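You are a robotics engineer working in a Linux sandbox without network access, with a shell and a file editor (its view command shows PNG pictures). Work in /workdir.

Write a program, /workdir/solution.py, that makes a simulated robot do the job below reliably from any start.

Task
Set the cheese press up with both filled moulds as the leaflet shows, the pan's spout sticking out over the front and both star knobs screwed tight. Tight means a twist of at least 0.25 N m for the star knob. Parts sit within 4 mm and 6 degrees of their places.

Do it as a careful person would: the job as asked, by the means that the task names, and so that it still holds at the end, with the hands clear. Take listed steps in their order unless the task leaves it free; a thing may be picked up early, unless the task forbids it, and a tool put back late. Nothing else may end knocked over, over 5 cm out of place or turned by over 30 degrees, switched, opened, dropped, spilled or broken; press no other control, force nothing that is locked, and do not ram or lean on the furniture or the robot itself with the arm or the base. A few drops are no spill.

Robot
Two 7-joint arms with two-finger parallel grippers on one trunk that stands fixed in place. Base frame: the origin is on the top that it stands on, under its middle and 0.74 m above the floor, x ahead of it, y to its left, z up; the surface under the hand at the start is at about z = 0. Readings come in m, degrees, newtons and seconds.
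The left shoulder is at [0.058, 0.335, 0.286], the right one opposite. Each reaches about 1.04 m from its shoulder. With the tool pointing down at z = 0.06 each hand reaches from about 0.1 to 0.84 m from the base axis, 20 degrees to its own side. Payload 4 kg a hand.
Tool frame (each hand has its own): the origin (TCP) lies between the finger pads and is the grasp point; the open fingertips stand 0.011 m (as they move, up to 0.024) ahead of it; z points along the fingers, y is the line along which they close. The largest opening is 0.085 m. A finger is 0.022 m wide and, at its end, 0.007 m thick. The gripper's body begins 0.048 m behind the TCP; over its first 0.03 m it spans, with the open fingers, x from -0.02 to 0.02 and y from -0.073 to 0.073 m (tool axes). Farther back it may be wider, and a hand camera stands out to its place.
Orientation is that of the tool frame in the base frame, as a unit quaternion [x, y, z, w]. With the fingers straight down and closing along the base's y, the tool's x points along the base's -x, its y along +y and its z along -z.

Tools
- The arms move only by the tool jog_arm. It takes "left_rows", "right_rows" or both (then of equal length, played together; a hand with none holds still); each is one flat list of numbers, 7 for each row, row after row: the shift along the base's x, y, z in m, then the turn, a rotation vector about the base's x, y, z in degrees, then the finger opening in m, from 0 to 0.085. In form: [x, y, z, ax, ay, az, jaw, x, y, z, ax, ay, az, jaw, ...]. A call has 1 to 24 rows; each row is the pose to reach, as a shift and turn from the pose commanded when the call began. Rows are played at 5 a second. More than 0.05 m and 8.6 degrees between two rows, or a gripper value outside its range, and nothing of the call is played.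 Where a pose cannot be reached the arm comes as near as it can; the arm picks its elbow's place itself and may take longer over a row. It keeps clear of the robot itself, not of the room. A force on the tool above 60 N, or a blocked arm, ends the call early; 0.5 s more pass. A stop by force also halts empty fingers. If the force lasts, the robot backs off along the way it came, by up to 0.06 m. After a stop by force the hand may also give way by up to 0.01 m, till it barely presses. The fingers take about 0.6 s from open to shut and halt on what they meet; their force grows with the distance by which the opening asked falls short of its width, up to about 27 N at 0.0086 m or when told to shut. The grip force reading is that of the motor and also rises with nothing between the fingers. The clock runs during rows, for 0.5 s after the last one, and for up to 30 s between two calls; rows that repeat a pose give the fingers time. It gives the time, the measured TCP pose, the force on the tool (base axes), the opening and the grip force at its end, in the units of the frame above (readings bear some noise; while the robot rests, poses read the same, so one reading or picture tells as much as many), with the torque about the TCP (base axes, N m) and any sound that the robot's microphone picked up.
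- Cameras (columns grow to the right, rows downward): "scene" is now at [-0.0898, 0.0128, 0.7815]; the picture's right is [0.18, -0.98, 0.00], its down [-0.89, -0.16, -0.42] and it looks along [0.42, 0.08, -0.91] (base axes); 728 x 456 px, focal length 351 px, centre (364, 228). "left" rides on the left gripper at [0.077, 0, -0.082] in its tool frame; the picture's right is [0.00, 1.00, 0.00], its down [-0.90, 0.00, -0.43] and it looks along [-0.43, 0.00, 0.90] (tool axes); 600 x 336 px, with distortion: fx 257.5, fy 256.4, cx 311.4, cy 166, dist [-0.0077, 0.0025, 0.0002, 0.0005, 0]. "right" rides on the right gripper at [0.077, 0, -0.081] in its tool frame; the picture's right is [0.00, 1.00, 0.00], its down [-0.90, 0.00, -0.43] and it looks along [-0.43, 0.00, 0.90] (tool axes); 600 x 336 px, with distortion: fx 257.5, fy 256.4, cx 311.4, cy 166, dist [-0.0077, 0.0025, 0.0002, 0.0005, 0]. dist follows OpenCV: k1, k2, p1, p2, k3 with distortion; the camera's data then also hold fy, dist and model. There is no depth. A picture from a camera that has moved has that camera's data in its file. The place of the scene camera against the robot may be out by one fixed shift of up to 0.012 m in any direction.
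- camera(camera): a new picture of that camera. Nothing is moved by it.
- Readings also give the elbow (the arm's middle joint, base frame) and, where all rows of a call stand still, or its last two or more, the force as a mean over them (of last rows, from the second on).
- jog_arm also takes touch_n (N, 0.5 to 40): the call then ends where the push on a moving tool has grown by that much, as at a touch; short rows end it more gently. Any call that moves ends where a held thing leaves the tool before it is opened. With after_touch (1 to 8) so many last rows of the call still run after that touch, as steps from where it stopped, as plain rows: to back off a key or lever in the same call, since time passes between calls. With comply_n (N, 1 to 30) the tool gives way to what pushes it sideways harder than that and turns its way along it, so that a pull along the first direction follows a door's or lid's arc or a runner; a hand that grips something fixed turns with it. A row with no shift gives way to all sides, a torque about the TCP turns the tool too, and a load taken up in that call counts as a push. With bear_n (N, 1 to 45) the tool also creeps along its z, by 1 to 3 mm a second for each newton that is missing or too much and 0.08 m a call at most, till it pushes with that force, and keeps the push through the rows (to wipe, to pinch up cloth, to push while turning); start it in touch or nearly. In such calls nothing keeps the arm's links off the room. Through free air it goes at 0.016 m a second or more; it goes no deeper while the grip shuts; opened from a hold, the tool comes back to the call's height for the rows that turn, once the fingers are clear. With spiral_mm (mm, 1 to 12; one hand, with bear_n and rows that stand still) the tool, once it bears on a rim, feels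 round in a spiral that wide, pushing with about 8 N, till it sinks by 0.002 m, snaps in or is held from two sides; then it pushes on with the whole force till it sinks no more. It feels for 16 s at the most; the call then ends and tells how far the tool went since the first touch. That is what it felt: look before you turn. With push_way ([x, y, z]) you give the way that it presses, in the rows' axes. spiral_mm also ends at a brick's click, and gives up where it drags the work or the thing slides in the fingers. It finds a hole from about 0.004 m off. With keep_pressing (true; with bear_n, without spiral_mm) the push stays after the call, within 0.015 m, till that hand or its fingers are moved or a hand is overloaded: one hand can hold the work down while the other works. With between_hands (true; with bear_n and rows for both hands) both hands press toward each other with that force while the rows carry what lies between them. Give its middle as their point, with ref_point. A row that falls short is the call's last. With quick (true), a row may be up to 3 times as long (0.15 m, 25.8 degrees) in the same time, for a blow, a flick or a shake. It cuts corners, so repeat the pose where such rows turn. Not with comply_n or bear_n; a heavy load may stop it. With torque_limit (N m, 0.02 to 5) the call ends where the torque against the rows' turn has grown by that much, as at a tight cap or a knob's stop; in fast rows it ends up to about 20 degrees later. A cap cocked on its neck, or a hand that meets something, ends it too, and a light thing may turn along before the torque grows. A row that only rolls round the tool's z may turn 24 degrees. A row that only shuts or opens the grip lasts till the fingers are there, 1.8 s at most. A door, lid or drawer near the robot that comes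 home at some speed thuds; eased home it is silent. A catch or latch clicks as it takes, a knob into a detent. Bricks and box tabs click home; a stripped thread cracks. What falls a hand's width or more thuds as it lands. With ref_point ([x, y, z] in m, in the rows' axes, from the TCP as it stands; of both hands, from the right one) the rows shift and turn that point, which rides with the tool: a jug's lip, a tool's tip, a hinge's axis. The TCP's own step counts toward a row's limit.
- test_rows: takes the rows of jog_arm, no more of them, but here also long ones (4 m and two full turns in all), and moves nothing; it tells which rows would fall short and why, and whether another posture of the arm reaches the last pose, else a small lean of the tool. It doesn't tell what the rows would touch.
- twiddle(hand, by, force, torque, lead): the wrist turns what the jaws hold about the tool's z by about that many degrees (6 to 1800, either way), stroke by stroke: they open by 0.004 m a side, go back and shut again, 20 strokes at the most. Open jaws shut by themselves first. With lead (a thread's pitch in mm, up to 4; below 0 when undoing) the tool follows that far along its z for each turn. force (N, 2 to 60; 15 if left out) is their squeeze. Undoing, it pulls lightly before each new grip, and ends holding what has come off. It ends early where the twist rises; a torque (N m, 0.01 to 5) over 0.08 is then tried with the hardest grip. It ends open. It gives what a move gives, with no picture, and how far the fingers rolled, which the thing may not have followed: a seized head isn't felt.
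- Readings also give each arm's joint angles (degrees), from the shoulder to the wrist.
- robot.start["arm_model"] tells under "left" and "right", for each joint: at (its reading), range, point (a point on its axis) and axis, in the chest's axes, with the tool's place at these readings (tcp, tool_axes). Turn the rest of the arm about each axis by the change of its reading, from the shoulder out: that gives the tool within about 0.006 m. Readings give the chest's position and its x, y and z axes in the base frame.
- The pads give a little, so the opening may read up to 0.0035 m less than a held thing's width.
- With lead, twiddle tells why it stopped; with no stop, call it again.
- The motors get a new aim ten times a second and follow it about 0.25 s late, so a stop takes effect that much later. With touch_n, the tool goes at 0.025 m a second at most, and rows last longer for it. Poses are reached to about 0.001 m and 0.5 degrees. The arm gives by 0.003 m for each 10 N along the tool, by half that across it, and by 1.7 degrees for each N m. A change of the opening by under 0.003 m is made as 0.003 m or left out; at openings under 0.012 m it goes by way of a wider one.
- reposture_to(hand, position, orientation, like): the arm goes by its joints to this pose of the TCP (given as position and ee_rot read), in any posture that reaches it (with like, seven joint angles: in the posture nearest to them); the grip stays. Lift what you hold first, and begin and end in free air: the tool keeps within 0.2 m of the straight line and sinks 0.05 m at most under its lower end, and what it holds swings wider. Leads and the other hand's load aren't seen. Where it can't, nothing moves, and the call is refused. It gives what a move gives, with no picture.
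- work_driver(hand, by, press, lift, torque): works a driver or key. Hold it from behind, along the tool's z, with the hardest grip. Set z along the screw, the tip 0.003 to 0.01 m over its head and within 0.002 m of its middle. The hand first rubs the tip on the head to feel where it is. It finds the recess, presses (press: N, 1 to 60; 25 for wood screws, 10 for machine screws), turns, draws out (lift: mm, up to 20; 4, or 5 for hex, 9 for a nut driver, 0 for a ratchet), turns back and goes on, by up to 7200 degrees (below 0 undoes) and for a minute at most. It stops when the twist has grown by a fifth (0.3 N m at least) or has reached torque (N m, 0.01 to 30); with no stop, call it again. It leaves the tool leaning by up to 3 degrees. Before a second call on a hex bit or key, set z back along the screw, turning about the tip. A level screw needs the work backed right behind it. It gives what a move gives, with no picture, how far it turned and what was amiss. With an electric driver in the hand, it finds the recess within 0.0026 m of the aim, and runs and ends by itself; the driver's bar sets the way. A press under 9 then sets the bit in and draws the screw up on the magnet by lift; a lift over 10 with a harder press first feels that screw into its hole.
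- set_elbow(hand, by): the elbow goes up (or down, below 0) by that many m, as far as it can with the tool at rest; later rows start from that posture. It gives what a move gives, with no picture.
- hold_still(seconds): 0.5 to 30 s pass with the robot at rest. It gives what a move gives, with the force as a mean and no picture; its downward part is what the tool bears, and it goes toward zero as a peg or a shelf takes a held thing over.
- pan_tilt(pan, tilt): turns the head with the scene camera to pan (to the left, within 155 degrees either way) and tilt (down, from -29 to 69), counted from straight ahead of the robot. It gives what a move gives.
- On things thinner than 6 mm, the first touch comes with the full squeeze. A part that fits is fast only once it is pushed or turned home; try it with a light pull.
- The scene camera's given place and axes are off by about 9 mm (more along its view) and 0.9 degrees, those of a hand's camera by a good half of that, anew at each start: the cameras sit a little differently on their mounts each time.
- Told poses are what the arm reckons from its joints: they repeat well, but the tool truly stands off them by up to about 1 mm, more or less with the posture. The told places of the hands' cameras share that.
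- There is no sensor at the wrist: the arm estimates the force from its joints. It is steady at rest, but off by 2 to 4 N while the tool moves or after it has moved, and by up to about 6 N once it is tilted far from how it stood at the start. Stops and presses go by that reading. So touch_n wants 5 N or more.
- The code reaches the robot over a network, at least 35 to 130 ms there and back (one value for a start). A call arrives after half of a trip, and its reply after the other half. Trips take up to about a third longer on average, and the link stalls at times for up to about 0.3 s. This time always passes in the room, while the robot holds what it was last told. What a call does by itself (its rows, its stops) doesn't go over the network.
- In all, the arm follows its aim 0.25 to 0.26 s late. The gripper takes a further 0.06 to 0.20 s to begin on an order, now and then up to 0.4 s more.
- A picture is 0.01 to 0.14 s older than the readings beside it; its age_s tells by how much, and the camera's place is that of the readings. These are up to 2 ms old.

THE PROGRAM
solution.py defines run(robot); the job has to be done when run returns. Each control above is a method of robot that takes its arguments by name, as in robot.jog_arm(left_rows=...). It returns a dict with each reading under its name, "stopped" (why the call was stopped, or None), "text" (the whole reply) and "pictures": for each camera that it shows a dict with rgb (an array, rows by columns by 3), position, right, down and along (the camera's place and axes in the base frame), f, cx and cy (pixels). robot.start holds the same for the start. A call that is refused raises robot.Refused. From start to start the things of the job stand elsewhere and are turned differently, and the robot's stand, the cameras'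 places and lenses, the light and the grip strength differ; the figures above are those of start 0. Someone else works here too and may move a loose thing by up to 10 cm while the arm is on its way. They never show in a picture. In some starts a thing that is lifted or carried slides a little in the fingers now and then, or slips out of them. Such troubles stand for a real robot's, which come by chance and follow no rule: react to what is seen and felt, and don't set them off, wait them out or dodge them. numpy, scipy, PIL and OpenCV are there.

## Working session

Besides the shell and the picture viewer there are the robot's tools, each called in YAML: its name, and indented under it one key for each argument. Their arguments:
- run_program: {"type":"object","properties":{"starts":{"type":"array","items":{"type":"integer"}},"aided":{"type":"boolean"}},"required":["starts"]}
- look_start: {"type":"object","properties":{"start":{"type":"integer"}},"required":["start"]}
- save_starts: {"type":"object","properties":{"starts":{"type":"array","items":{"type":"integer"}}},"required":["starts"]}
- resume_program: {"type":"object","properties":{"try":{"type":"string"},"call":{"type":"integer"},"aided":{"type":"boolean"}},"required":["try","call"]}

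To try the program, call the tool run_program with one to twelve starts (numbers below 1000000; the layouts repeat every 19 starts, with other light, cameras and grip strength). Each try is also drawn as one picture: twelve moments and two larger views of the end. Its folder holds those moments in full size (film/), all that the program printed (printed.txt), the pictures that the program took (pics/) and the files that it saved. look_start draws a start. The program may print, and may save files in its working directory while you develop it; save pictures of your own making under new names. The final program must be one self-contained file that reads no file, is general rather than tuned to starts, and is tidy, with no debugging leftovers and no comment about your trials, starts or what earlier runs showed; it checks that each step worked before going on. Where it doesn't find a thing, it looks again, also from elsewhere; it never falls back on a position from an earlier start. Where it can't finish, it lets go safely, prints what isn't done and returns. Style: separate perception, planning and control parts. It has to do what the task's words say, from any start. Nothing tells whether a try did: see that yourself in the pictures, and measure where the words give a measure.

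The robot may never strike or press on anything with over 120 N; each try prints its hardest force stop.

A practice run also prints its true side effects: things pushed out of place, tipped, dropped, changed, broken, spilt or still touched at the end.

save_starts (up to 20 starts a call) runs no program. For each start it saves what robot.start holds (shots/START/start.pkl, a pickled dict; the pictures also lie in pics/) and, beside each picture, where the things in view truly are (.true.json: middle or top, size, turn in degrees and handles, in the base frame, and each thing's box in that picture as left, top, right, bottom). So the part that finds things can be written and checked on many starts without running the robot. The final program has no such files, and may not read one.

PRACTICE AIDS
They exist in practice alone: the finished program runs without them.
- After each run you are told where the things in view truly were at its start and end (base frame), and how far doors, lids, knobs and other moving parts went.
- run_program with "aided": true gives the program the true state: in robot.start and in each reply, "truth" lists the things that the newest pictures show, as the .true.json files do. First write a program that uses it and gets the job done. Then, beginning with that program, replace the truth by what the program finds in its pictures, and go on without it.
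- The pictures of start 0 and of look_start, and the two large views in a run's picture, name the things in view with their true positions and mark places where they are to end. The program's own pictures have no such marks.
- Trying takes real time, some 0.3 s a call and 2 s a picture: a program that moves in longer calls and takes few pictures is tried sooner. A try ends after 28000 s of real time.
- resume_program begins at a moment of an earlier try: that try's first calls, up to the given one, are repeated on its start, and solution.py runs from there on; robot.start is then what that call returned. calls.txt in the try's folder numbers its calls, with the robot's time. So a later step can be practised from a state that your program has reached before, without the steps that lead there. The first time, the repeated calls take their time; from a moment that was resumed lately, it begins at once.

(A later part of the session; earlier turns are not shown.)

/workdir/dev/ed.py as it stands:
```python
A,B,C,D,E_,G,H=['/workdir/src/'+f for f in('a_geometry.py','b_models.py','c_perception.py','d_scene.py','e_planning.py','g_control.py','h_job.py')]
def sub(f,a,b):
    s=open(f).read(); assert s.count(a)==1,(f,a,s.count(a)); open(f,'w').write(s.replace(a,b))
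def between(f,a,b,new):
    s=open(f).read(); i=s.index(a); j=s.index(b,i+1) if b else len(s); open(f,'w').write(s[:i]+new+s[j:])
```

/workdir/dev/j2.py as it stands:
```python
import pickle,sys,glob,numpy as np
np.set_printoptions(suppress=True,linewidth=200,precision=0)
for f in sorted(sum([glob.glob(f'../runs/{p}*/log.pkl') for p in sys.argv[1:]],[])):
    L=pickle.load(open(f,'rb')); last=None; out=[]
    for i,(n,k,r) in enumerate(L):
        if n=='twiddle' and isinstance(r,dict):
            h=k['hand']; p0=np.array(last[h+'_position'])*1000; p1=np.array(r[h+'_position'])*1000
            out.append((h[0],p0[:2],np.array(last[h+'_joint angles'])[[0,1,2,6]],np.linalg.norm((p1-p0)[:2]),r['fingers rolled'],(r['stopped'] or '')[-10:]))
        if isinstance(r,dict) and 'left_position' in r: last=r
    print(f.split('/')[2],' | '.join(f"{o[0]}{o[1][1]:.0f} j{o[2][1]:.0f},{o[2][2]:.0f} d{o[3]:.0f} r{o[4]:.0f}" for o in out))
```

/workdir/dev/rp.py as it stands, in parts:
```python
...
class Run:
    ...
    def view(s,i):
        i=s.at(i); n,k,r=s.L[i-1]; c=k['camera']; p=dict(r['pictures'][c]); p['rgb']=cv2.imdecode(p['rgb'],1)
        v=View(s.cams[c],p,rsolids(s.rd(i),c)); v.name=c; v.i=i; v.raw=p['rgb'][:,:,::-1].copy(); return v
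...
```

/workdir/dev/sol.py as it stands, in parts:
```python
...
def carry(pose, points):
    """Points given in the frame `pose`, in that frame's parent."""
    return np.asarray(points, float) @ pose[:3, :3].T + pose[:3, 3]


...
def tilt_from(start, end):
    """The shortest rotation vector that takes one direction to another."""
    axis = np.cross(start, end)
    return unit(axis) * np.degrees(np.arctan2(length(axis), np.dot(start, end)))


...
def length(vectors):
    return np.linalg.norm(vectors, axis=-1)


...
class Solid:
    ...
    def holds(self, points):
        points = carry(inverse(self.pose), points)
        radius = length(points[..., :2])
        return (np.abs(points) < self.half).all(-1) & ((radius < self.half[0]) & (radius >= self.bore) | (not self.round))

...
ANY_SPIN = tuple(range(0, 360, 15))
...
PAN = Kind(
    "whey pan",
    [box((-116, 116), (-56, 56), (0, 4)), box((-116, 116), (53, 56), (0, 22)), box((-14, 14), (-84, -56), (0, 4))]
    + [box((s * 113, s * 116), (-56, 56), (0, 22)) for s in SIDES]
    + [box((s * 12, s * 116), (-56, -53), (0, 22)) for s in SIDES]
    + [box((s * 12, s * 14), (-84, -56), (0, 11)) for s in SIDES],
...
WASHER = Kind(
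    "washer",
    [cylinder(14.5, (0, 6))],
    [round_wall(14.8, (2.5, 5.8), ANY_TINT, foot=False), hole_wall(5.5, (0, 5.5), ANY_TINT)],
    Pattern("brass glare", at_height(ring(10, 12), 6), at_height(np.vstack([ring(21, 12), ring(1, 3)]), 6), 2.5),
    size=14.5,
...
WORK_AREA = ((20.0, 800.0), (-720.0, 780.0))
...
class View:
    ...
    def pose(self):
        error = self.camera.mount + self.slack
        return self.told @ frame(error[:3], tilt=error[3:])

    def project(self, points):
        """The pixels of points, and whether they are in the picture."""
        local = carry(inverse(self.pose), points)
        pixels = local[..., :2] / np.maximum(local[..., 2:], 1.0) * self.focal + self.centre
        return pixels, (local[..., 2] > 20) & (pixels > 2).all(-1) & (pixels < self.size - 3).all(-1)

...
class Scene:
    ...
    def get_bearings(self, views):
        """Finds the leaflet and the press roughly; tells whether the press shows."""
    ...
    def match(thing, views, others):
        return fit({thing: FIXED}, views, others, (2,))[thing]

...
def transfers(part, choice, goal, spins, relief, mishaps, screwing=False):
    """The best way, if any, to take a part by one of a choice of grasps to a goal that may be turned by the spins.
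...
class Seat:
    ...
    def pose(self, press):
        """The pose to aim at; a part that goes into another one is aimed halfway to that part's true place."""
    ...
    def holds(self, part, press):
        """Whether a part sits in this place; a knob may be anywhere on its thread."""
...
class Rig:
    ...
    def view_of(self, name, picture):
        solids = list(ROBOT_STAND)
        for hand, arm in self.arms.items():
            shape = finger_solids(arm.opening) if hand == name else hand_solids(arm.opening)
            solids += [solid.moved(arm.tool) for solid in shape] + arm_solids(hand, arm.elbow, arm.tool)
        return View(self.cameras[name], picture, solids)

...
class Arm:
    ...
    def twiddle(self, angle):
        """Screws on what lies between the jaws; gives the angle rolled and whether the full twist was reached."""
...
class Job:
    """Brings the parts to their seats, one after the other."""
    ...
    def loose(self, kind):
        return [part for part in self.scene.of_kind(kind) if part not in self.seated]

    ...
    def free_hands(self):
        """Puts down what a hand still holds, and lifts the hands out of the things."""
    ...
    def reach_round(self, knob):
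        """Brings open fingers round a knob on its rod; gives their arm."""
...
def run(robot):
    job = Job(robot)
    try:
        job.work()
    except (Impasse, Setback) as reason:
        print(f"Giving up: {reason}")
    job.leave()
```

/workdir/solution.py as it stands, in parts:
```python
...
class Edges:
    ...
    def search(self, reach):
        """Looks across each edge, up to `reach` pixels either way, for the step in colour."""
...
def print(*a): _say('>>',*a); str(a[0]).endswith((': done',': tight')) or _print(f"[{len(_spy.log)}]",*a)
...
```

run_program:
  starts: [110,111,112,113,114,115,116,117,118,119,120,121]
  aided: false

```text
start 110: the program ran to its end; ended at 1248 s after 701 calls; force stops 0; side effects: none; picture: runs/027_start110/film.png
truly, at the start (base frame, m): whey pan middle [0.243, 0.419, 0.011], turned -66.0 degrees; draining grid middle [0.456, 0.339, 0.015], turned -91.0 degrees; filled cheese mould middle [0.316, -0.163, 0.031], turned -3.0 degrees; wooden follower middle [0.47, -0.265, 0.02], turned -171.0 degrees; thick washer middle [0.634, 0.185, 0.003], turned 177.0 degrees; filled cheese mould middle [0.255, -0.351, 0.031], turned -71.0 degrees; wooden follower middle [0.438, -0.413, 0.02], turned -145.0 degrees; thick washer middle [0.513, 0.117, 0.003], turned -143.0 degrees; press beam middle [0.556, 0.352, 0.011], turned -90.0 degrees; star knob middle [0.494, -0.02, 0.022], turned -90.0 degrees; star knob middle [0.484, -0.092, 0.022], turned 120.0 degrees; leaflet middle [0.67, -0.095, 0.133], turned -89.0 degrees
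truly, at the end (base frame, m): whey pan middle [0.301, 0.051, 0.041], turned -90.0 degrees; draining grid middle [0.315, 0.05, 0.049], turned -90.0 degrees; filled cheese mould middle [0.316, 0.106, 0.071], turned 27.0 degrees; wooden follower middle [0.317, 0.106, 0.098], turned -108.0 degrees; filled cheese mould middle [0.315, -0.006, 0.071], turned -14.0 degrees; wooden follower middle [0.316, -0.005, 0.098], turned -82.0 degrees; press beam middle [0.316, 0.05, 0.13], turned -90.0 degrees; star knob middle [0.315, 0.188, 0.16], turned 3.0 degrees; star knob middle [0.314, -0.089, 0.16], turned -146.0 degrees
[95] whey pan: it is not where it was
[485] washer: the washer slipped out of the left hand
[702] The press is set up.
cpu 111 calls 702

start 111: the program ran to its end; ended at 1118 s after 618 calls; force stops 0; side effects: none; picture: runs/027_start111/film.png
truly, at the start (base frame, m): whey pan middle [0.186, 0.546, 0.011], turned -125.0 degrees; draining grid middle [0.404, 0.607, 0.015], turned -92.0 degrees; filled cheese mould middle [0.153, 0.07, 0.031], turned 166.0 degrees; wooden follower middle [0.345, -0.02, 0.02], turned -25.0 degrees; thick washer middle [0.468, 0.366, 0.003], turned -13.0 degrees; filled cheese mould middle [0.176, -0.127, 0.031], turned -77.0 degrees; wooden follower middle [0.517, -0.085, 0.02], turned 107.0 degrees; thick washer middle [0.435, 0.303, 0.003], turned -173.0 degrees; press beam middle [0.601, 0.618, 0.011], turned 107.0 degrees; star knob middle [0.508, 0.164, 0.022], turned -168.0 degrees; star knob middle [0.514, 0.1, 0.022], turned -90.0 degrees; leaflet middle [0.68, 0.113, 0.133], turned -90.0 degrees
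truly, at the end (base frame, m): whey pan middle [0.301, 0.249, 0.041], turned -90.0 degrees; draining grid middle [0.316, 0.249, 0.049], turned -90.0 degrees; filled cheese mould middle [0.315, 0.306, 0.071], turned -134.0 degrees; wooden follower middle [0.315, 0.306, 0.098], turned 19.0 degrees; filled cheese mould middle [0.316, 0.194, 0.071], turned -67.0 degrees; wooden follower middle [0.316, 0.194, 0.098], turned 122.0 degrees; press beam middle [0.315, 0.25, 0.13], turned 90.0 degrees; star knob middle [0.313, 0.389, 0.16], turned -69.0 degrees; star knob middle [0.315, 0.108, 0.16], turned -16.0 degrees
[619] The press is set up.
cpu 101 calls 619

start 112: the program ran to its end; ended at 1229 s after 646 calls; force stops 0; side effects: none; picture: runs/027_start112/film.png
truly, at the start (base frame, m): whey pan middle [0.298, 0.383, 0.011], turned -96.0 degrees; draining grid middle [0.574, 0.381, 0.015], turned -169.0 degrees; filled cheese mould middle [0.306, -0.198, 0.031], turned 61.0 degrees; wooden follower middle [0.428, -0.225, 0.02], turned -8.0 degrees; thick washer middle [0.551, -0.217, 0.003], turned -141.0 degrees; filled cheese mould middle [0.33, -0.376, 0.031], turned -107.0 degrees; wooden follower middle [0.464, -0.407, 0.02], turned 180.0 degrees; thick washer middle [0.2, -0.142, 0.003], turned 38.0 degrees; press beam middle [0.565, 0.198, 0.011], turned -3.0 degrees; star knob middle [0.484, -0.013, 0.022], turned 25.0 degrees; star knob middle [0.523, -0.085, 0.022], turned -91.0 degrees; leaflet middle [0.696, -0.074, 0.133], turned -90.0 degrees; scrubbing brush middle [0.719, -0.487, 0.042], turned -70.0 degrees
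truly, at the end (base frame, m): whey pan middle [0.3, 0.05, 0.041], turned -90.0 degrees; draining grid middle [0.315, 0.05, 0.049], turned 90.0 degrees; filled cheese mould middle [0.316, 0.106, 0.071], turned 90.0 degrees; wooden follower middle [0.316, 0.107, 0.098], turned 7.0 degrees; filled cheese mould middle [0.315, -0.005, 0.071], turned -48.0 degrees; wooden follower middle [0.315, -0.006, 0.098], turned -120.0 degrees; thick washer middle [0.315, 0.189, 0.144], turned 83.0 degrees; press beam middle [0.315, 0.05, 0.13], turned -90.0 degrees; star knob middle [0.317, -0.09, 0.16], turned 86.0 degrees; star knob middle [0.315, 0.188, 0.16], turned 1.0 degrees
[256] follower: it is not where it was
[647] The press is set up.
cpu 110 calls 647

start 113: the program ran to its end; ended at 1218 s after 667 calls; force stops 0; side effects: none; picture: runs/027_start113/film.png
truly, at the start (base frame, m): whey pan middle [0.246, 0.381, 0.011], turned -109.0 degrees; draining grid middle [0.46, 0.272, 0.015], turned 80.0 degrees; filled cheese mould middle [0.347, -0.198, 0.031], turned -81.0 degrees; wooden follower middle [0.163, 0.019, 0.02], turned 149.0 degrees; thick washer middle [0.201, -0.073, 0.003], turned -64.0 degrees; filled cheese mould middle [0.199, -0.299, 0.031], turned -178.0 degrees; wooden follower middle [0.312, -0.365, 0.02], turned -103.0 degrees; thick washer middle [0.46, 0.077, 0.003], turned -113.0 degrees; press beam middle [0.671, 0.356, 0.011], turned -106.0 degrees; star knob middle [0.512, -0.046, 0.022], turned -121.0 degrees; star knob middle [0.492, -0.134, 0.022], turned -74.0 degrees
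truly, at the end (base frame, m): whey pan middle [0.301, 0.049, 0.041], turned -90.0 degrees; draining grid middle [0.315, 0.05, 0.049], turned 90.0 degrees; filled cheese mould middle [0.316, 0.107, 0.071], turned -37.0 degrees; wooden follower middle [0.316, 0.107, 0.098], turned -180.0 degrees; filled cheese mould middle [0.316, -0.007, 0.071], turned -150.0 degrees; wooden follower middle [0.316, -0.007, 0.098], turned -43.0 degrees; press beam middle [0.315, 0.05, 0.13], turned -90.0 degrees; star knob middle [0.314, 0.189, 0.16], turned -43.0 degrees; star knob middle [0.315, -0.092, 0.16], turned -9.0 degrees
[224] cheese mould: it is not where it was
[668] The press is set up.
cpu 113 calls 668

start 114: the program ran to its end; ended at 1254 s after 677 calls; force stops 0; side effects: none; picture: runs/027_start114/film.png
truly, at the start (base frame, m): whey pan middle [0.25, 0.357, 0.011], turned -96.0 degrees; draining grid middle [0.419, 0.244, 0.015], turned -91.0 degrees; filled cheese mould middle [0.102, -0.147, 0.031], turned -96.0 degrees; wooden follower middle [0.47, -0.324, 0.02], turned -178.0 degrees; thick washer middle [0.47, 0.037, 0.003], turned -53.0 degrees; filled cheese mould middle [0.181, -0.385, 0.031], turned -87.0 degrees; wooden follower middle [0.291, -0.262, 0.02], turned -80.0 degrees; thick washer middle [0.396, 0.064, 0.003], turned 69.0 degrees; press beam middle [0.597, 0.243, 0.011], turned 105.0 degrees; star knob middle [0.464, -0.07, 0.022], turned -90.0 degrees; star knob middle [0.434, -0.14, 0.022], turned -85.0 degrees; leaflet middle [0.636, -0.192, 0.133], turned -87.0 degrees
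truly, at the end (base frame, m): whey pan middle [0.25, -0.001, 0.041], turned -90.0 degrees; draining grid middle [0.265, 0.0, 0.049], turned -90.0 degrees; filled cheese mould middle [0.266, 0.056, 0.071], turned -67.0 degrees; wooden follower middle [0.266, 0.056, 0.098], turned -118.0 degrees; filled cheese mould middle [0.266, -0.056, 0.071], turned 17.0 degrees; wooden follower middle [0.266, -0.056, 0.098], turned -50.0 degrees; press beam middle [0.266, 0.001, 0.13], turned 90.0 degrees; star knob middle [0.264, 0.138, 0.16], turned -31.0 degrees; star knob middle [0.265, -0.142, 0.16], turned -6.0 degrees
[226] cheese mould: it is not where it was
[678] The press is set up.
cpu 113 calls 678

start 115: the program ran to its end; ended at 1193 s after 650 calls; force stops 0; side effects: none; picture: runs/027_start115/film.png
truly, at the start (base frame, m): whey pan middle [0.212, 0.261, 0.011], turned -80.0 degrees; draining grid middle [0.409, 0.272, 0.015], turned -105.0 degrees; filled cheese mould middle [0.262, -0.299, 0.031], turned -40.0 degrees; wooden follower middle [0.487, -0.433, 0.02], turned 170.0 degrees; thick washer middle [0.354, -0.35, 0.003], turned 9.0 degrees; filled cheese mould middle [0.259, -0.466, 0.031], turned -53.0 degrees; wooden follower middle [0.386, -0.257, 0.02], turned -90.0 degrees; thick washer middle [0.47, -0.022, 0.003], turned 172.0 degrees; press beam middle [0.614, 0.217, 0.011], turned 111.0 degrees; star knob middle [0.521, -0.134, 0.022], turned -133.0 degrees; star knob middle [0.487, -0.229, 0.022], turned 114.0 degrees; leaflet middle [0.685, -0.183, 0.133], turned -92.0 degrees
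truly, at the end (base frame, m): whey pan middle [0.301, -0.051, 0.041], turned -90.0 degrees; draining grid middle [0.316, -0.051, 0.049], turned -90.0 degrees; filled cheese mould middle [0.316, 0.006, 0.071], turned 3.0 degrees; wooden follower middle [0.316, -0.106, 0.098], turned -130.0 degrees; filled cheese mould middle [0.316, -0.105, 0.071], turned 21.0 degrees; wooden follower middle [0.316, 0.006, 0.098], turned -44.0 degrees; press beam middle [0.315, -0.049, 0.13], turned 90.0 degrees; star knob middle [0.313, 0.09, 0.16], turned -90.0 degrees; star knob middle [0.314, -0.188, 0.16], turned -164.0 degrees
[651] The press is set up.
cpu 110 calls 651

start 116: the program ran to its end; ended at 1264 s after 724 calls; force stops 0; side effects: none; picture: runs/027_start116/film.png
truly, at the start (base frame, m): whey pan middle [0.222, 0.397, 0.011], turned -96.0 degrees; draining grid middle [0.45, 0.4, 0.015], turned -24.0 degrees; filled cheese mould middle [0.173, -0.217, 0.031], turned 0.0 degrees; wooden follower middle [0.423, -0.231, 0.02], turned -116.0 degrees; thick washer middle [0.132, 0.0, 0.003], turned -157.0 degrees; filled cheese mould middle [0.285, -0.37, 0.031], turned -68.0 degrees; wooden follower middle [0.441, -0.402, 0.02], turned -111.0 degrees; thick washer middle [0.421, -0.133, 0.008], turned -111.0 degrees; press beam middle [0.607, 0.171, 0.011], turned 4.0 degrees; star knob middle [0.483, -0.035, 0.022], turned -92.0 degrees; star knob middle [0.491, -0.104, 0.022], turned -90.0 degrees; leaflet middle [0.678, -0.127, 0.133], turned -93.0 degrees
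truly, at the end (base frame, m): whey pan middle [0.301, 0.049, 0.041], turned -90.0 degrees; draining grid middle [0.315, 0.05, 0.049], turned -91.0 degrees; filled cheese mould middle [0.315, -0.006, 0.071], turned 30.0 degrees; wooden follower middle [0.316, 0.106, 0.098], turned -71.0 degrees; filled cheese mould middle [0.317, 0.107, 0.071], turned 5.0 degrees; wooden follower middle [0.315, -0.005, 0.098], turned -51.0 degrees; thick washer middle [0.316, 0.189, 0.144], turned -113.0 degrees; press beam middle [0.315, 0.05, 0.13], turned -90.0 degrees; star knob middle [0.315, 0.188, 0.16], turned 1.0 degrees; star knob middle [0.315, -0.092, 0.16], turned -4.0 degrees
[102] whey pan: the whey pan slipped out of the left hand
[143] whey pan: the whey pan slipped out of the left hand
[725] The press is set up.
cpu 129 calls 725

start 117: the program ran to its end; ended at 1351 s after 791 calls; force stops 0; side effects: none; picture: runs/027_start117/film.png
truly, at the start (base frame, m): whey pan middle [0.202, 0.58, 0.011], turned -116.0 degrees; draining grid middle [0.435, 0.621, 0.015], turned -85.0 degrees; filled cheese mould middle [0.151, 0.027, 0.031], turned -81.0 degrees; wooden follower middle [0.415, 0.014, 0.02], turned -178.0 degrees; thick washer middle [0.696, 0.357, 0.003], turned 58.0 degrees; filled cheese mould middle [0.289, -0.101, 0.031], turned 77.0 degrees; wooden follower middle [0.433, -0.1, 0.02], turned -2.0 degrees; thick washer middle [0.457, 0.279, 0.003], turned -168.0 degrees; press beam middle [0.601, 0.522, 0.011], turned -89.0 degrees; star knob middle [0.514, 0.18, 0.022], turned -90.0 degrees; star knob middle [0.491, 0.106, 0.022], turned -95.0 degrees; leaflet middle [0.685, 0.085, 0.133], turned -92.0 degrees
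truly, at the end (base frame, m): whey pan middle [0.301, 0.251, 0.041], turned -90.0 degrees; draining grid middle [0.316, 0.251, 0.049], turned -90.0 degrees; filled cheese mould middle [0.315, 0.194, 0.071], turned -36.0 degrees; wooden follower middle [0.316, 0.306, 0.098], turned -146.0 degrees; thick washer middle [0.316, 0.39, 0.144], turned -27.0 degrees; filled cheese mould middle [0.317, 0.307, 0.071], turned 138.0 degrees; wooden follower middle [0.315, 0.194, 0.098], turned 42.0 degrees; press beam middle [0.314, 0.25, 0.13], turned -90.0 degrees; star knob middle [0.315, 0.388, 0.16], turned 3.0 degrees; star knob middle [0.314, 0.109, 0.16], turned -50.0 degrees
[105] whey pan: the whey pan slipped out of the left hand
[363] follower: the follower slipped out of the left hand
[442] beam: the beam slipped out of the left hand
[566] washer: the washer slipped out of the left hand
[684] star knob: screwing was stopped: the grip shut on nothing
[792] The press is set up.
cpu 133 calls 792

start 118: the program ran to its end; ended at 1288 s after 692 calls; force stops 0; side effects: none; picture: runs/027_start118/film.png
truly, at the start (base frame, m): whey pan middle [0.334, 0.289, 0.011], turned -111.0 degrees; draining grid middle [0.587, 0.254, 0.015], turned -101.0 degrees; filled cheese mould middle [0.173, -0.314, 0.031], turned -75.0 degrees; wooden follower middle [0.182, -0.034, 0.02], turned 146.0 degrees; thick washer middle [0.491, -0.019, 0.003], turned 34.0 degrees; filled cheese mould middle [0.344, -0.473, 0.031], turned -55.0 degrees; wooden follower middle [0.352, -0.34, 0.02], turned -41.0 degrees; press beam middle [0.592, 0.091, 0.011], turned -177.0 degrees; star knob middle [0.508, -0.138, 0.022], turned -103.0 degrees; star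 knob middle [0.484, -0.344, 0.014], turned -19.0 degrees
truly, at the end (base frame, m): whey pan middle [0.301, -0.051, 0.041], turned -90.0 degrees; draining grid middle [0.313, -0.05, 0.049], turned -90.0 degrees; filled cheese mould middle [0.314, -0.106, 0.071], turned -58.0 degrees; wooden follower middle [0.314, 0.006, 0.098], turned 131.0 degrees; filled cheese mould middle [0.313, 0.006, 0.071], turned 21.0 degrees; wooden follower middle [0.316, -0.107, 0.098], turned 3.0 degrees; press beam middle [0.315, -0.051, 0.13], turned 90.0 degrees; star knob middle [0.314, -0.192, 0.16], turned -19.0 degrees; star knob middle [0.317, 0.09, 0.16], turned 105.0 degrees
[289] follower: the follower slipped out of the right hand
[388] follower: it does not sit in its place
[693] The press is set up.
cpu 123 calls 693

start 119: the program ran to its end; ended at 1134 s after 626 calls; force stops 0; side effects: none; picture: runs/027_start119/film.png
truly, at the start (base frame, m): whey pan middle [0.268, 0.278, 0.011], turned -87.0 degrees; draining grid middle [0.494, 0.237, 0.015], turned -87.0 degrees; filled cheese mould middle [0.242, -0.275, 0.031], turned 14.0 degrees; wooden follower middle [0.437, -0.319, 0.02], turned -97.0 degrees; thick washer middle [0.456, -0.038, 0.003], turned 77.0 degrees; filled cheese mould middle [0.231, -0.387, 0.031], turned -85.0 degrees; wooden follower middle [0.358, -0.436, 0.02], turned -14.0 degrees; thick washer middle [0.474, 0.071, 0.003], turned -152.0 degrees; press beam middle [0.611, 0.237, 0.011], turned -94.0 degrees; star knob middle [0.493, -0.138, 0.022], turned -96.0 degrees; star knob middle [0.531, -0.225, 0.022], turned -159.0 degrees
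truly, at the end (base frame, m): whey pan middle [0.301, -0.049, 0.041], turned -90.0 degrees; draining grid middle [0.316, -0.05, 0.049], turned -90.0 degrees; filled cheese mould middle [0.317, 0.006, 0.071], turned 43.0 degrees; wooden follower middle [0.316, 0.006, 0.098], turned -53.0 degrees; filled cheese mould middle [0.317, -0.105, 0.071], turned -33.0 degrees; wooden follower middle [0.316, -0.105, 0.098], turned 46.0 degrees; press beam middle [0.315, -0.05, 0.13], turned -90.0 degrees; star knob middle [0.314, -0.192, 0.16], turned -19.0 degrees; star knob middle [0.313, 0.089, 0.16], turned -61.0 degrees
[627] The press is set up.
cpu 101 calls 627

start 120: the program ran to its end; ended at 1190 s after 654 calls; force stops 0; side effects: none; picture: runs/027_start120/film.png
truly, at the start (base frame, m): whey pan middle [0.189, 0.577, 0.011], turned -61.0 degrees; draining grid middle [0.435, 0.621, 0.015], turned -90.0 degrees; filled cheese mould middle [0.18, 0.075, 0.031], turned -67.0 degrees; wooden follower middle [0.322, -0.012, 0.02], turned -106.0 degrees; thick washer middle [0.702, 0.435, 0.003], turned -170.0 degrees; filled cheese mould middle [0.185, -0.163, 0.031], turned -43.0 degrees; wooden follower middle [0.332, -0.125, 0.02], turned 110.0 degrees; thick washer middle [0.199, 0.249, 0.003], turned -49.0 degrees; press beam middle [0.556, 0.548, 0.011], turned -91.0 degrees; star knob middle [0.501, 0.181, 0.022], turned 121.0 degrees; star knob middle [0.457, -0.04, 0.014], turned -82.0 degrees; leaflet middle [0.686, 0.069, 0.133], turned -87.0 degrees
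truly, at the end (base frame, m): whey pan middle [0.301, 0.249, 0.041], turned -90.0 degrees; draining grid middle [0.316, 0.25, 0.049], turned -90.0 degrees; filled cheese mould middle [0.316, 0.305, 0.071], turned 31.0 degrees; wooden follower middle [0.316, 0.306, 0.098], turned -62.0 degrees; filled cheese mould middle [0.316, 0.193, 0.071], turned -44.0 degrees; wooden follower middle [0.315, 0.194, 0.098], turned 139.0 degrees; press beam middle [0.314, 0.25, 0.13], turned -90.0 degrees; star knob middle [0.314, 0.391, 0.16], turned -145.0 degrees; star knob middle [0.315, 0.108, 0.16], turned -15.0 degrees
[179] cheese mould: it is not where it was
[655] The press is set up.
cpu 110 calls 655

start 121: the program ran to its end; ended at 1235 s after 711 calls; force stops 0; side effects: none; picture: runs/027_start121/film.png
truly, at the start (base frame, m): whey pan middle [0.31, 0.382, 0.011], turned -102.0 degrees; draining grid middle [0.557, 0.407, 0.015], turned -154.0 degrees; filled cheese mould middle [0.21, -0.203, 0.031], turned -108.0 degrees; wooden follower middle [0.397, -0.287, 0.02], turned -28.0 degrees; thick washer middle [0.356, -0.189, 0.003], turned -18.0 degrees; filled cheese mould middle [0.246, -0.355, 0.031], turned -99.0 degrees; wooden follower middle [0.376, -0.426, 0.02], turned -122.0 degrees; thick washer middle [0.509, -0.223, 0.003], turned 103.0 degrees; press beam middle [0.579, 0.191, 0.011], turned -174.0 degrees; star knob middle [0.494, -0.03, 0.022], turned -84.0 degrees; star knob middle [0.514, -0.1, 0.022], turned -90.0 degrees; leaflet middle [0.671, -0.084, 0.133], turned -87.0 degrees; scrubbing brush middle [0.719, -0.487, 0.042], turned -70.0 degrees
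truly, at the end (base frame, m): whey pan middle [0.301, 0.05, 0.041], turned -90.0 degrees; draining grid middle [0.316, 0.05, 0.049], turned 90.0 degrees; filled cheese mould middle [0.316, 0.106, 0.071], turned -79.0 degrees; wooden follower middle [0.316, 0.107, 0.098], turned 14.0 degrees; filled cheese mould middle [0.315, -0.007, 0.071], turned -69.0 degrees; wooden follower middle [0.315, -0.007, 0.098], turned -33.0 degrees; press beam middle [0.315, 0.05, 0.13], turned 90.0 degrees; star knob middle [0.315, -0.092, 0.16], turned -5.0 degrees; star knob middle [0.315, 0.188, 0.16], turned 4.0 degrees
[275] follower: it is not where it was
[358] follower: the follower slipped out of the right hand
[712] The press is set up.
cpu 115 calls 712
```

```bash
cd /workdir/runs; for s in 116 117 118 121 110; do echo "== $s"; grep -B2 -A1 "slipped out" 027_start$s/trace.txt | grep -v ">>\|^--" | sed 's/stopped in row/row/; s/the held thing left the tool; the commanded pose is now the measured one/LEFT/' | cut -c1-150; done; echo; grep -B8 -A6 "does not sit in its" 027_start118/trace.txt | cut -c1-200; grep -B3 -A8 "screwing was" 027_start117/trace.txt | cut -c1-200; cd ../dev; python j2.py 027 | cut -c1-330
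```

```text
== 116
[99]  take 2.8 [-33.4  31.9  -0.5 136.6 -26.1  21.3 -25.4]
[101]   * jog_arm ['row 4 (left hand): LEFT'] [292.2 419.5 118.2] [-1.2, 0.4, 0.2]
[120]  find whey pan (237.7,396.2,0.0) y-95.7 t0.0
[140]  take 2.8 [-14.9  32.8  23.7 137.6 -48.7  28.8  -1.9]
[142]   * jog_arm ['row 4 (left hand): LEFT'] [292.9 419.8 117.3] [0.7, 0.7, -2.0]
[161]  find whey pan (240.1,396.6,0.0) y-95.0 t0.0
== 117
[102]  take 2.9 [-50.9  36.1   0.  121.2  -5.1  34.7  -8.5]
[104]   * jog_arm ['heard: thud', 'row 12 (left hand): LEFT'] [326.1 500.4 203.6] [-1.2, 0.7, 0.5]
[122]  find whey pan (231.1,540.6,0.0) y-126.3 t0.0
[360]  take 29.5 [ 43.2  51.8 -10.6  77.6  10.6  51.6 -26.3]
[362]   * jog_arm ['row 15 (left hand): LEFT'] [197.6  24.   72.9] [0.4, -0.6, -1.3]
[381]  find follower (258.7,-5.5,0.0) y0.0 t0.0
[439]  take 40.0 [  3.9  59.9  46.7  79.1 -45.9  60.5 -40.4]
[441]   * jog_arm ['row 5 (left hand): LEFT'] [600.7 520.9 101.4] [-0.6, 2.1, -0.6]
[460]  find beam (603.0,522.8,0.0) y92.9 t0.0
[563]  take 29.9 [ 12.4  60.2  40.2  74.6 -54.8  57.6 -93.7]
[565]   * jog_arm ['row 19 (left hand): LEFT'] [338.8 459.4  66.2] [0.4, -1.0, -0.4]
[584]  find washer (381.5,446.0,0.0) y0.0 t0.0
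== 118
[286]  take 29.0 [ 41.1  36.7 -35.9 128.7  47.6  28.5 -25.4]
[288]   * jog_arm ['row 5 (right hand): LEFT'] [181.9 -34.1 141.4] [0.2, 0.7, 0.4]
[307]  find follower (197.7,-28.5,0.0) y0.0 t0.0
== 121
[355]  take 30.0 [-29.9  32.7 -16.9 127.5  23.5  22.6   8.6]
[357]   * jog_arm ['row 4 (right hand): LEFT'] [ 373.6 -414.4   91.8] [-0.7, 0.1, -1.0]
[376]  find follower (369.7,-415.2,0.0) y0.0 t0.0
== 110
[482]  take 28.8 [  14.8   54.9    1.3   72.8   -1.1   52.1 -103.5]
[484]   * jog_arm ['row 13 (left hand): LEFT'] [424.4 237.5  89.4] [-0.2, 0.7, -1.2]
[503]  find washer (493.8,240.9,0.0) y0.0 t0.0

[347] plan follower (352.8,-341.4,0.0) y0.0 t0.0 right lean 0 to (315.9,-106.8,78.0) y44.9 t0.0 open 38 cost 1.79 t 463.8
[355]  confirm follower True (352.8,-340.6,0.0) y0.0 t0.0 ['0.80/74'] 
[360]  confirm follower True (352.8,-340.5,0.0) y0.0 t0.0 ['0.71/60'] 
[366]  lower left 0.1 [-0.3  0.3] [ 1.1 -0.4  0.5]
[367]  take 30.0 [-156.3  -34.2 -139.4  134.1  -51.5   27.9   89.7]
[373]  held True (316.1,-107.0,118.0) y44.8 t0.0 ['0.67/36', '0.75/44']  slack [ 0.1 -0.1  0.5]
[377]  lower left 0.1 [ 0.3 -0.6] [ 0.9  0.3 -0.6]
[388]  confirm follower True (319.0,-107.1,78.0) y44.8 t0.0 ['0.74/44', '0.76/49', '0.79/25'] 
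[388] >> follower: it does not sit in its place
[404]  find follower (315.6,-107.1,78.0) y0.3 t0.0
[404] >> follower: done
[404] plan beam (593.1,90.4,0.0) y3.1 t0.0 left lean 0 to (315.3,-50.5,119.0) y-90.1 t0.0 open 56 cost 0.18 t 528.3
[415]  confirm beam True (592.0,90.6,0.0) y3.1 t0.0 ['0.96/150'] 
[420]  confirm beam True (592.0,90.5,0.0) y3.1 t0.0 ['0.93/82'] 
[426]  lower left 0.1 [ 0.6 -0.6] [ 1.4 -1.4 -1.5]
[666]   * jog_arm ['stopped in row 4 (left hand): the force on the tool changed by as much as was asked; the commanded pose now li'] [313.2 110.4 186. ] [1.2, -1.8, -0.9]
[667]  fast True (315.0,109.9,154.3) y-143.9 t0.1
[673]   * twiddle ['fingers rolled: 60.0', 'strokes: 1', 'stopped: the grip shut on nothing'] [292.4 109.8 180.7] [0.7, 0.1, -1.3]
[684] >> star knob: screwing was stopped: the grip shut on nothing
[690]  lower left -0.5 [-0.  0.] [ 0.3 -1.2  1.1]
[691]   * twiddle ['fingers rolled: 720.0', 'strokes: 6'] [313.9 109.2 183.9] [0.2, -0.8, -0.5]
[695]  lower left 0.3 [-0.1 -0.3] [-0.7  0.5 -0.7]
[696]   * twiddle ['fingers rolled: 720.0', 'strokes: 5'] [313.8 108.1 180.6] [-1.5, 0.0, -0.7]
[696] >> star knob: done
[697] plan star knob (516.3,179.5,8.0) y36.0 t0.0 left lean 0 to (315.3,389.8,147.0) y74.9 t0.0 open 60 cost 0.18 t 990.9
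[706]  confirm star knob True (516.4,180.9,8.0) y35.7 t0.0 ['0.77/54'] 
[710]  confirm star knob True (516.6,180.9,8.0) y35.5 t0.0 ['0.76/54'] 
027_start110 r-91 j15,-14 d3 r720 | r-90 j15,-5 d2 r600 | l190 j14,-56 d1 r720 | l190 j22,-71 d3 r600 | r-90 j19,-36 d1 r585 | r-90 j17,-23 d0 r6 | l190 j12,-43 d2 r610 | l189 j16,-56 d2 r1
027_start111 r110 j33,-6 d2 r720 | r110 j33,10 d1 r600 | l389 j5,-32 d2 r720 | l390 j4,-9 d3 r600 | l110 j14,-6 d1 r603 | l109 j22,-52 d2 r1 | l390 j7,-38 d2 r618 | l390 j14,-67 d2 r0
027_start112 r-90 j15,-11 d2 r720 | r-90 j15,-3 d1 r600 | l190 j15,-58 d1 r720 | l190 j16,-59 d1 r600 | r-91 j19,-36 d2 r610 | r-91 j17,-18 d1 r0 | l190 j13,-45 d2 r610 | l190 j16,-58 d2 r1
027_start113 r-90 j16,-13 d2 r720 | r-90 j15,-4 d1 r600 | l190 j26,-79 d2 r720 | l190 j22,-72 d2 r600 | r-90 j19,-36 d1 r591 | r-90 j17,-20 d1 r0 | l190 j12,-43 d1 r600 | l191 j15,-56 d1 r1
027_start114 r-139 j8,-28 d2 r720 | r-140 j7,-16 d1 r600 | l140 j39,-94 d3 r720 | l140 j25,-80 d2 r600 | r-139 j12,-48 d0 r600 | r-140 j8,-28 d1 r30 | r-140 j8,-24 d3 r1 | r-140 j8,-23 d2 r1 | l140 j12,-50 d2 r618 | l141 j23,-76 d2 r1
027_start115 r-191 j9,-18 d3 r720 | r-190 j8,-8 d1 r600 | l90 j33,-72 d2 r720 | l89 j25,-56 d2 r600 | r-191 j12,-42 d1 r600 | r-190 j10,-21 d1 r30 | r-191 j9,-17 d1 r1 | r-191 j9,-16 d1 r1 | l89 j22,-46 d1 r602 | l89 j25,-54 d1 r1
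027_start116 r-90 j16,-14 d2 r720 | r-90 j15,-5 d2 r600 | l191 j32,-85 d2 r720 | l190 j22,-72 d1 r600 | r-90 j19,-36 d1 r610 | r-90 j17,-21 d3 r0 | l190 j12,-42 d2 r610 | l190 j16,-57 d2 r1
027_start117 l110 j15,43 d23 r60 | l110 j17,54 d1 r720 | l109 j13,4 d1 r720 | l390 j4,-8 d3 r720 | l390 j4,-2 d2 r600 | l110 j14,-12 d1 r474 | l110 j21,-51 d1 r0 | l390 j6,-36 d1 r571 | l390 j41,-98 d2 r1
027_start118 r-190 j9,-23 d2 r720 | r-190 j8,-10 d2 r600 | r90 j31,13 d2 r720 | r89 j32,23 d2 r600 | r-191 j8,20 d1 r594 | r-190 j8,0 d1 r30 | r-190 j8,4 d2 r1 | r-191 j8,4 d1 r0 | l89 j21,-44 d1 r603 | l90 j25,-55 d0 r1
027_start119 r-191 j9,-24 d2 r720 | r-190 j8,-10 d2 r600 | r89 j31,7 d3 r720 | r90 j32,17 d1 r600 | r-190 j8,15 d1 r594 | r-190 j8,-2 d2 r0 | l90 j20,-41 d2 r616 | l90 j24,-53 d2 r1
027_start120 l109 j28,-67 d1 r720 | l110 j23,-56 d2 r600 | l390 j4,-12 d1 r720 | l389 j4,-4 d2 r600 | l109 j14,-12 d1 r603 | l109 j21,-51 d1 r1 | l390 j7,-36 d1 r619 | l389 j15,-69 d2 r1
027_start121 r-90 j15,-14 d3 r720 | r-91 j15,-4 d2 r600 | l190 j12,-45 d1 r720 | l190 j34,-86 d0 r600 | r-90 j20,-37 d0 r585 | r-90 j17,-22 d1 r1 | l190 j12,-42 d1 r610 | l190 j16,-57 d2 r1
```

```bash
cd /workdir/dev; python build.py final; cd ..; python - <<'EOF'
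import ast,re,collections
s=open('solution.py').read(); t=ast.parse(s)
words=collections.Counter(re.findall(r'[A-Za-z_]\w*',s))
defs=[]
for n in ast.walk(t):
    if isinstance(n,(ast.FunctionDef,ast.ClassDef)): defs.append(n.name)
    if isinstance(n,ast.Assign):
        for x in n.targets:
            for y in ast.walk(x):
                if isinstance(y,ast.Name): defs.append(y.id)
                if isinstance(y,ast.Attribute): defs.append(y.attr)
    if isinstance(n,(ast.Import,ast.ImportFrom)): defs+=[a.asname or a.name for a in n.names]
print('once:',sorted({d for d in defs if words[d]<2}))
for f in ast.walk(t):
    if isinstance(f,ast.FunctionDef):
        used={n.id for n in ast.walk(f) if isinstance(n,ast.Name) and isinstance(n.ctx,ast.Load)}
        un=[a.arg for a in f.args.args if a.arg not in used and a.arg not in('self',)]
        st={n.id for n in ast.walk(f) if isinstance(n,ast.Name) and isinstance(n.ctx,ast.Store)}-used-{'_'}
        if un or st: print(f.name,un,st)
L=s.split('\n'); print(len(L),'lines; >120:',sum(len(l)>120 for l in L),'max',max(map(len,L)))
print([ (i+1,len(l)) for i,l in enumerate(L) if len(l)>120])
print([l.strip() for l in L if '#' in l and not l.strip().startswith(('# ===','# ----'))])
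print([l.strip() for l in L if re.search(r'\bprint\(|open\(|truth|debug',l)])
EOF
sed -n 1,45p solution.py; cat dev/build.py
```

```text
once: ['run']
2305 lines; >120: 9 max 126
[(145, 122), (231, 122), (727, 121), (901, 122), (1166, 124), (1393, 126), (1498, 123), (1930, 122), (2028, 123)]
['# Geometry', '# Models of the things and of the robot', '# Mixes of red, green and blue in which a material is lighter than what borders on it.', '# For edges that may be lighter on either side.', '# Colours as ranges of log(red / green), log(green / blue) and log(brightness), with the table as zero.', "# Creases and the shaded edges at a thing's foot are less sharp than the outline of its top.", '# Perception', '# How far a pose may be from its first guess: shifts along x, y, z and turns about them.', '# Heights on which a part may lie flat: table, peg board, press, pan, grid, curd, follower, beam.', '# Tilts at which a part may come to rest after a fall.', '# The press is the same from both sides; its y axis shall point away from the robot.', '# Planning', '# Near its ends a way may keep closer to things, and it has to pass what towers there.', "# The height of the TCP over a knob's underside while it is screwed on.", '# A leaning finger reaches a flat part only with its lower corner.', '# Control', '# The job']
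['print(f"{seat.kind.name}: {setback}")', 'print(f"{seat.kind.name}: done")', 'print(f"{seat.kind.name}: tight")', 'print(f"While leaving: {setback}")', 'print("Not done: " + ", ".join(undone) if undone else "The press is set up.")', 'print(f"Giving up: {reason}")']
"""Sets a cheese press up: pan, grid, moulds, followers, beam, washers and star knobs.

Lengths are in millimetres, angles in degrees, poses are 4x4 matrices in the base frame.
The parts of this file: geometry, models, perception, planning, control, and the job itself.
"""

import contextlib
import functools
import itertools
from dataclasses import dataclass, field, replace

import cv2
import numpy as np
from scipy import ndimage, optimize
from scipy.spatial.transform import Rotation

# ======================================================================================
# Geometry
# ======================================================================================

UP = np.array([0.0, 0.0, 1.0])


def frame(at=(0, 0, 0), yaw=0.0, tilt=(0, 0, 0)):
    """The pose that is turned by yaw about z, then by the rotation vector tilt, and lies at `at`."""
    cos, sin = np.cos(np.radians(yaw)), np.sin(np.radians(yaw))
    pose = np.eye(4)
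    pose[:3, :3] = cv2.Rodrigues(np.radians(np.asarray(tilt, float)))[0] @ [[cos, -sin, 0], [sin, cos, 0], [0, 0, 1]]
    pose[:3, 3] = at
    return pose


def inverse(pose):
    return np.linalg.inv(pose)


def carry(pose, points):
    """Points given in the frame `pose`, in that frame's parent."""
    return np.asarray(points, float) @ pose[:3, :3].T + pose[:3, 3]


def nudged(pose, shift=(0, 0, 0), turn=(0, 0, 0)):
    """The pose shifted, and turned about its own origin, along the base's axes."""
    result = frame(tilt=turn) @ pose
    result[:3, 3] = pose[:3, 3] + shift
import glob,sys
src=''.join(open(f).read() for f in sorted(glob.glob('/workdir/src/*.py')))
open('/workdir/dev/sol.py','w').write(src)
extra=''.join(open('/workdir/dev/'+f).read() for f in sys.argv[1:] if f!='final')
if len(sys.argv)>1: open('/workdir/solution.py','w').write(src+extra)
```

```bash
cd /workdir; for n in 145 231 727 901 1166 1393 1498 1930 2028; do sed -n "$((n-1)),$((n+1))p" solution.py; echo ---; done
```

```text
        radius = length(points[..., :2])
        return (np.abs(points) < self.half).all(-1) & ((radius < self.half[0]) & (radius >= self.bore) | (not self.round))

---
            width = 2 * round(margin / self.CELL) + 1
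            self._widened[margin] = cv2.dilate(self.heights, cv2.getStructuringElement(cv2.MORPH_ELLIPSE, (width, width)))
        cells = self._cells(points)
---
        pixels, ahead, aside = (
            self.view.project(carry(self.thing.pose, self.points + 0.1 * way))[0] for way in (0, self.along, self.across)
        )
---
def around(point, radius):
    return tuple((max(low, middle - radius), min(high, middle + radius)) for middle, (low, high) in zip(point, WORK_AREA))

---
        slid, better = best_fit(part.kind, guesses, views, others, HELD_LOOSELY, COARSE, axes)
        if better.share > match.share + 0.05 + length(tilt_from(slid.pose[:3, 2], seen.pose[:3, 2])) / (3 * part.kind.size):
            seen, match = slid, better
---
        pose = frame((x, y, z), yaw) @ frame(tilt=(0, -lean, 0)) @ DOWN @ frame((-aside, 0, -tip_reach(hold.width)))
        cost = (lean / (14 if kind is WASHER else 22)) ** 2 + 0.4 * (opening < hold.openings[0]) + (kind is PAN) * abs(x) / 40
        yield Grasp(pose, opening, (max(hold.width - 4, THINNEST), hold.width + 4), cost)
---
        attitude = raised(attitude, -Thing(part.kind, attitude).skin(8)[:, 2].min())
        if found := [way for spot in spots for way in transfers(part, choice, spot @ attitude, ANY_SPIN, relief, mishaps)]:
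            return found
---
        pictures = self.rig.robot.start["pictures"]
        self.scene.get_bearings([self.rig.view_of(name, pictures[name]) for name in self.rig.cameras if name in pictures])
        for arm in self.arms.values():
---
            self.place.hunt(seat.kind)
        seat.part = seat.part or next((part for part in self.loose(seat.kind) if seat.holds(part, self.scene.press)), None)
        if not seat.part:
---
```

```bash
cd /workdir; sed -n 1,135p src/b_models.py
```

```text
# ======================================================================================
# Models of the things and of the robot
# ======================================================================================

# Mixes of red, green and blue in which a material is lighter than what borders on it.
WARM = np.array([1.0, 0.0, -1.0])
GREENISH = np.array([-1.2, 1.8, -0.6])
REDDISH = np.array([0.7, -0.7, 0.0])
PALE = np.array([0.0, 0.15, 0.45])
INKY = np.array([-1.0, -0.2, 0.8])
# For edges that may be lighter on either side.
ANY_TINT = np.zeros(3)

# Colours as ranges of log(red / green), log(green / blue) and log(brightness), with the table as zero.
COLOURS = {
    "wood": ((0.15, 0.60), (0.27, 1.50), (-1.0, 9.0)),
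    "bleached": ((0.03, 0.30), (0.15, 0.60), (0.45, 9.0)),
    "brass": ((0.00, 0.50), (0.53, 2.50), (-1.0, 9.0)),
    "curd": ((-0.03, 0.17), (0.17, 0.55), (0.0, 9.0)),
    "white": ((-0.08, 0.12), (-0.08, 0.16), (0.4, 9.0)),
    "green": ((-2.00, -0.22), (0.12, 1.50), (-2.0, 9.0)),
    "glare": ((-0.30, 0.14), (-0.30, 0.60), (0.55, 9.0)),
    "yellow": ((0.05, 0.30), (0.70, 1.40), (-0.5, 9.0)),
    "red": ((0.68, 3.00), (-0.30, 0.50), (-1.3, 9.0)),
}


# Creases and the shaded edges at a thing's foot are less sharp than the outline of its top.
CREASE_WEIGHT, FOOT_WEIGHT = 0.3, 0.45


@dataclass
class Wall:
    """An upright wall of a thing, as points along its outline; its upper and lower edges show in pictures.

    The colour of its top may reach down the wall by `lip`.
    """

    outline: np.ndarray
    outward: np.ndarray
    z: tuple
    tint: np.ndarray
    foot: bool = True
    radius: float = 0.0
    weight: float = 1.0
    lip: float = 0.0

    def edges(self, eye):
        """Points on the edges that show to the eye, the directions along and across them, and their weights."""
        outward = at_height(self.outward, 0)
        along = np.cross(UP, outward)
        side_shows = ((eye[:2] - self.outline) * self.outward).sum(1) > 0
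        found = []
        for z, sign in [(self.z[1], 1), (self.z[0], -1)][: 1 + self.foot]:
            points = at_height(self.outline, z)
            if (eye[2] - z) * sign > 0:
                points[side_shows, 2] -= sign * self.lip
                found.append((points, along, outward, np.where(side_shows, CREASE_WEIGHT, 1.0)))
            else:
                ones = np.ones(side_shows.sum())
                found.append((points[side_shows], along[side_shows], np.outer(ones, UP * sign), ones * FOOT_WEIGHT))
        if 0 < 1.5 * self.radius < length(eye[:2]):
            for sign in (1, -1):
                side = frame(yaw=bearing(eye) + sign * np.degrees(np.arccos(self.radius / length(eye[:2]))))[:3, 0]
                points = stroke(*(side * self.radius + UP * z for z in self.z), 4)
                ones = np.ones(len(points))
                found.append((points, np.outer(ones, UP), np.outer(ones, side), ones))
        points, along, across, weights = (np.concatenate(column) for column in zip(*found))
        return points, along, across, weights * self.weight


def straight_wall(path, z, tint, foot=True, spacing=6):
    """A wall along a path that has the material on its left."""
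    outline, outward = [], []
    for start, end in itertools.pairwise(path):
        points = stroke(start, end, spacing)
        outline.append(points)
        outward.append(np.tile(unit(np.array([end[1] - start[1], start[0] - end[0]], float)), (len(points), 1)))
    return Wall(np.vstack(outline), np.vstack(outward), z, tint, foot)


def round_wall(radius, z, tint, foot=True, weight=1.0):
    count = int(np.clip(2.4 * radius, 32, 64))
    return Wall(ring(radius, count), ring(1, count), z, tint, foot, radius, weight)


def hole_wall(radius, z, tint, centre=(0, 0)):
    count = int(np.clip(2.4 * radius, 16, 64))
    return Wall(ring(radius, count, centre), -ring(1, count), z, tint, foot=False)


def star_wall(z, tint):
    outline = ring(STAR[0] + STAR[1] * np.cos(5 * np.linspace(0, 2 * np.pi, 60, endpoint=False)), 60)
    along = unit(np.roll(outline, -1, axis=0) - np.roll(outline, 1, axis=0))
    return Wall(outline, along @ [[0, -1], [1, 0]], z, tint)


@dataclass
class Pattern:
    """How a thing shows from above: points that have one of its colours, and points round it that have not."""

    colours: str
    inside: np.ndarray
    outside: np.ndarray
    cell: float
    yaws: tuple = (0,)


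@dataclass(eq=False)
class Kind:
    """A kind of thing in its own frame, which has its origin under the middle and x along the long side.

    `size` is its reach from the middle, `spins` are the turns at which it fits its place.
    """

    name: str
    solids: list
    walls: list
    pattern: Pattern
    size: float
    height: float
    spins: tuple = (0,)
    round: bool = False


def slab_pattern(colour, half_x, half_y, z, cell, yaws):
    inset = 1.6 * cell
    inside = np.vstack([border(half_x - inset, half_y - inset, 5 * cell), stroke((-half_x, 0), (half_x, 0), 50)])
    outside = border(half_x + 2 * cell, half_y + 2 * cell, 4 * cell)
    return Pattern(colour, at_height(inside, z), at_height(outside, z), cell, tuple(yaws))


POST_X, POST_TOP, MOULD_X = 140.0, 156.0, 56.0
STAR = (21.3, 2.4)
SIDES = (1, -1)
```

```bash
cd /workdir/dev; python - <<'EOF'
from ed import *
sub(A,'''        return (np.abs(points) < self.half).all(-1) & ((radius < self.half[0]) & (radius >= self.bore) | (not self.round))
''','''        in_ring = (radius < self.half[0]) & (radius >= self.bore)
        return (np.abs(points) < self.half).all(-1) & (in_ring | (not self.round))
''')
sub(A,'''            self._widened[margin] = cv2.dilate(self.heights, cv2.getStructuringElement(cv2.MORPH_ELLIPSE, (width, width)))
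''','''            disc = cv2.getStructuringElement(cv2.MORPH_ELLIPSE, (width, width))
            self._widened[margin] = cv2.dilate(self.heights, disc)
''')
sub(C,'''            self.view.project(carry(self.thing.pose, self.points + 0.1 * way))[0] for way in (0, self.along, self.across)
''','''            self.view.project(carry(self.thing.pose, self.points + 0.1 * way))[0]
            for way in (0, self.along, self.across)
''')
sub(D,'''    return tuple((max(low, middle - radius), min(high, middle + radius)) for middle, (low, high) in zip(point, WORK_AREA))
''','''    return tuple((max(low, at - radius), min(high, at + radius)) for at, (low, high) in zip(point, WORK_AREA))
''')
sub(D,'''        if better.share > match.share + 0.05 + length(tilt_from(slid.pose[:3, 2], seen.pose[:3, 2])) / (3 * part.kind.size):
''','''        tipping = length(tilt_from(slid.pose[:3, 2], seen.pose[:3, 2]))
        if better.share > match.share + 0.05 + tipping / (3 * part.kind.size):
''')
sub(E_,'''        cost = (lean / (14 if kind is WASHER else 22)) ** 2 + 0.4 * (opening < hold.openings[0]) + (kind is PAN) * abs(x) / 40
''','''        cost = (lean / (14 if kind is WASHER else 22)) ** 2 + 0.4 * (opening < hold.openings[0])
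        cost += (kind is PAN) * abs(x) / 40
''')
sub(E_,'''        if found := [way for spot in spots for way in transfers(part, choice, spot @ attitude, ANY_SPIN, relief, mishaps)]:
            return found
''','''        found = [way for spot in spots for way in transfers(part, choice, spot @ attitude, ANY_SPIN, relief, mishaps)]
        if found:
            return found
''')
sub(H,'''        self.scene.get_bearings([self.rig.view_of(name, pictures[name]) for name in self.rig.cameras if name in pictures])
''','''        first_views = [self.rig.view_of(name, pictures[name]) for name in self.rig.cameras if name in pictures]
        self.scene.get_bearings(first_views)
''')
sub(H,'''        seat.part = seat.part or next((part for part in self.loose(seat.kind) if seat.holds(part, self.scene.press)), None)
        if not seat.part:
            transfer''','''        if not seat.part:
            seat.part = next((part for part in self.loose(seat.kind) if seat.holds(part, self.scene.press)), None)
        if not seat.part:
            transfer''')
sub(H,'''    except (Impasse, Setback) as reason:
        print(f"Giving up: {reason}")''','''    except Exception as reason:  # Whatever went wrong, the hands have to let go and get clear.
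        print(f"Giving up: {reason}")''')
EOF
cat > t_check.py <<'EOF'

_leave=Job.leave
def _checked_leave(J):
    global TWIST
    TWIST=0.3
    try:
        out=[]
        for seat in J.seats:
            if seat.tight:
                J.free_hands(); a=J.reach_round(seat.part); out.append(a.twiddle(40))
        _print('recheck',out)
    except Setback as e: _print('recheck failed',e)
    TWIST=0.46
    _leave(J)
Job.leave=_checked_leave
_work=Job.work
def _traced(J):
    try: _work(J)
    except (Impasse,Setback): raise
    except Exception: _print(traceback.format_exc()[-1500:]); raise
Job.work=_traced
EOF
python build.py t_dbg.py t_check.py; python -c "import ast;ast.parse(open('/workdir/solution.py').read())"; awk 'length>120' sol.py | wc -l; cat q4.py | head -30
```

```text
0
"stock test on the surveys of runs"
from rp import *
for name in sys.argv[1:]:
    R=Run(name,False); S=Scene(); V=R.survey; t0=time.time()
    S.get_bearings(V[:1]); ok=S.calibrate(V); S.take_stock(V); S.refine(V)
    T=[t for v in V for t in R.things(v.i)]; out=[]
    for t in S.things:
        c=[u for u in T if u.kind is t.kind]
        if c:
            u=min(c,key=lambda u:length(u.at-t.at)); e=length(carry(u.pose,MID[u.kind])-carry(t.pose,MID[u.kind]))
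            out.append(f"{t.kind.name[-4:]}{e:.1f}"+(f"t{tilt_of(t.pose):.0f}" if tilt_of(t.pose)>.1 else ''))
    print(name,ok,S.press.at.round(1),len(S.things),f"{time.time()-t0:.0f}s",*out,flush=True)
```

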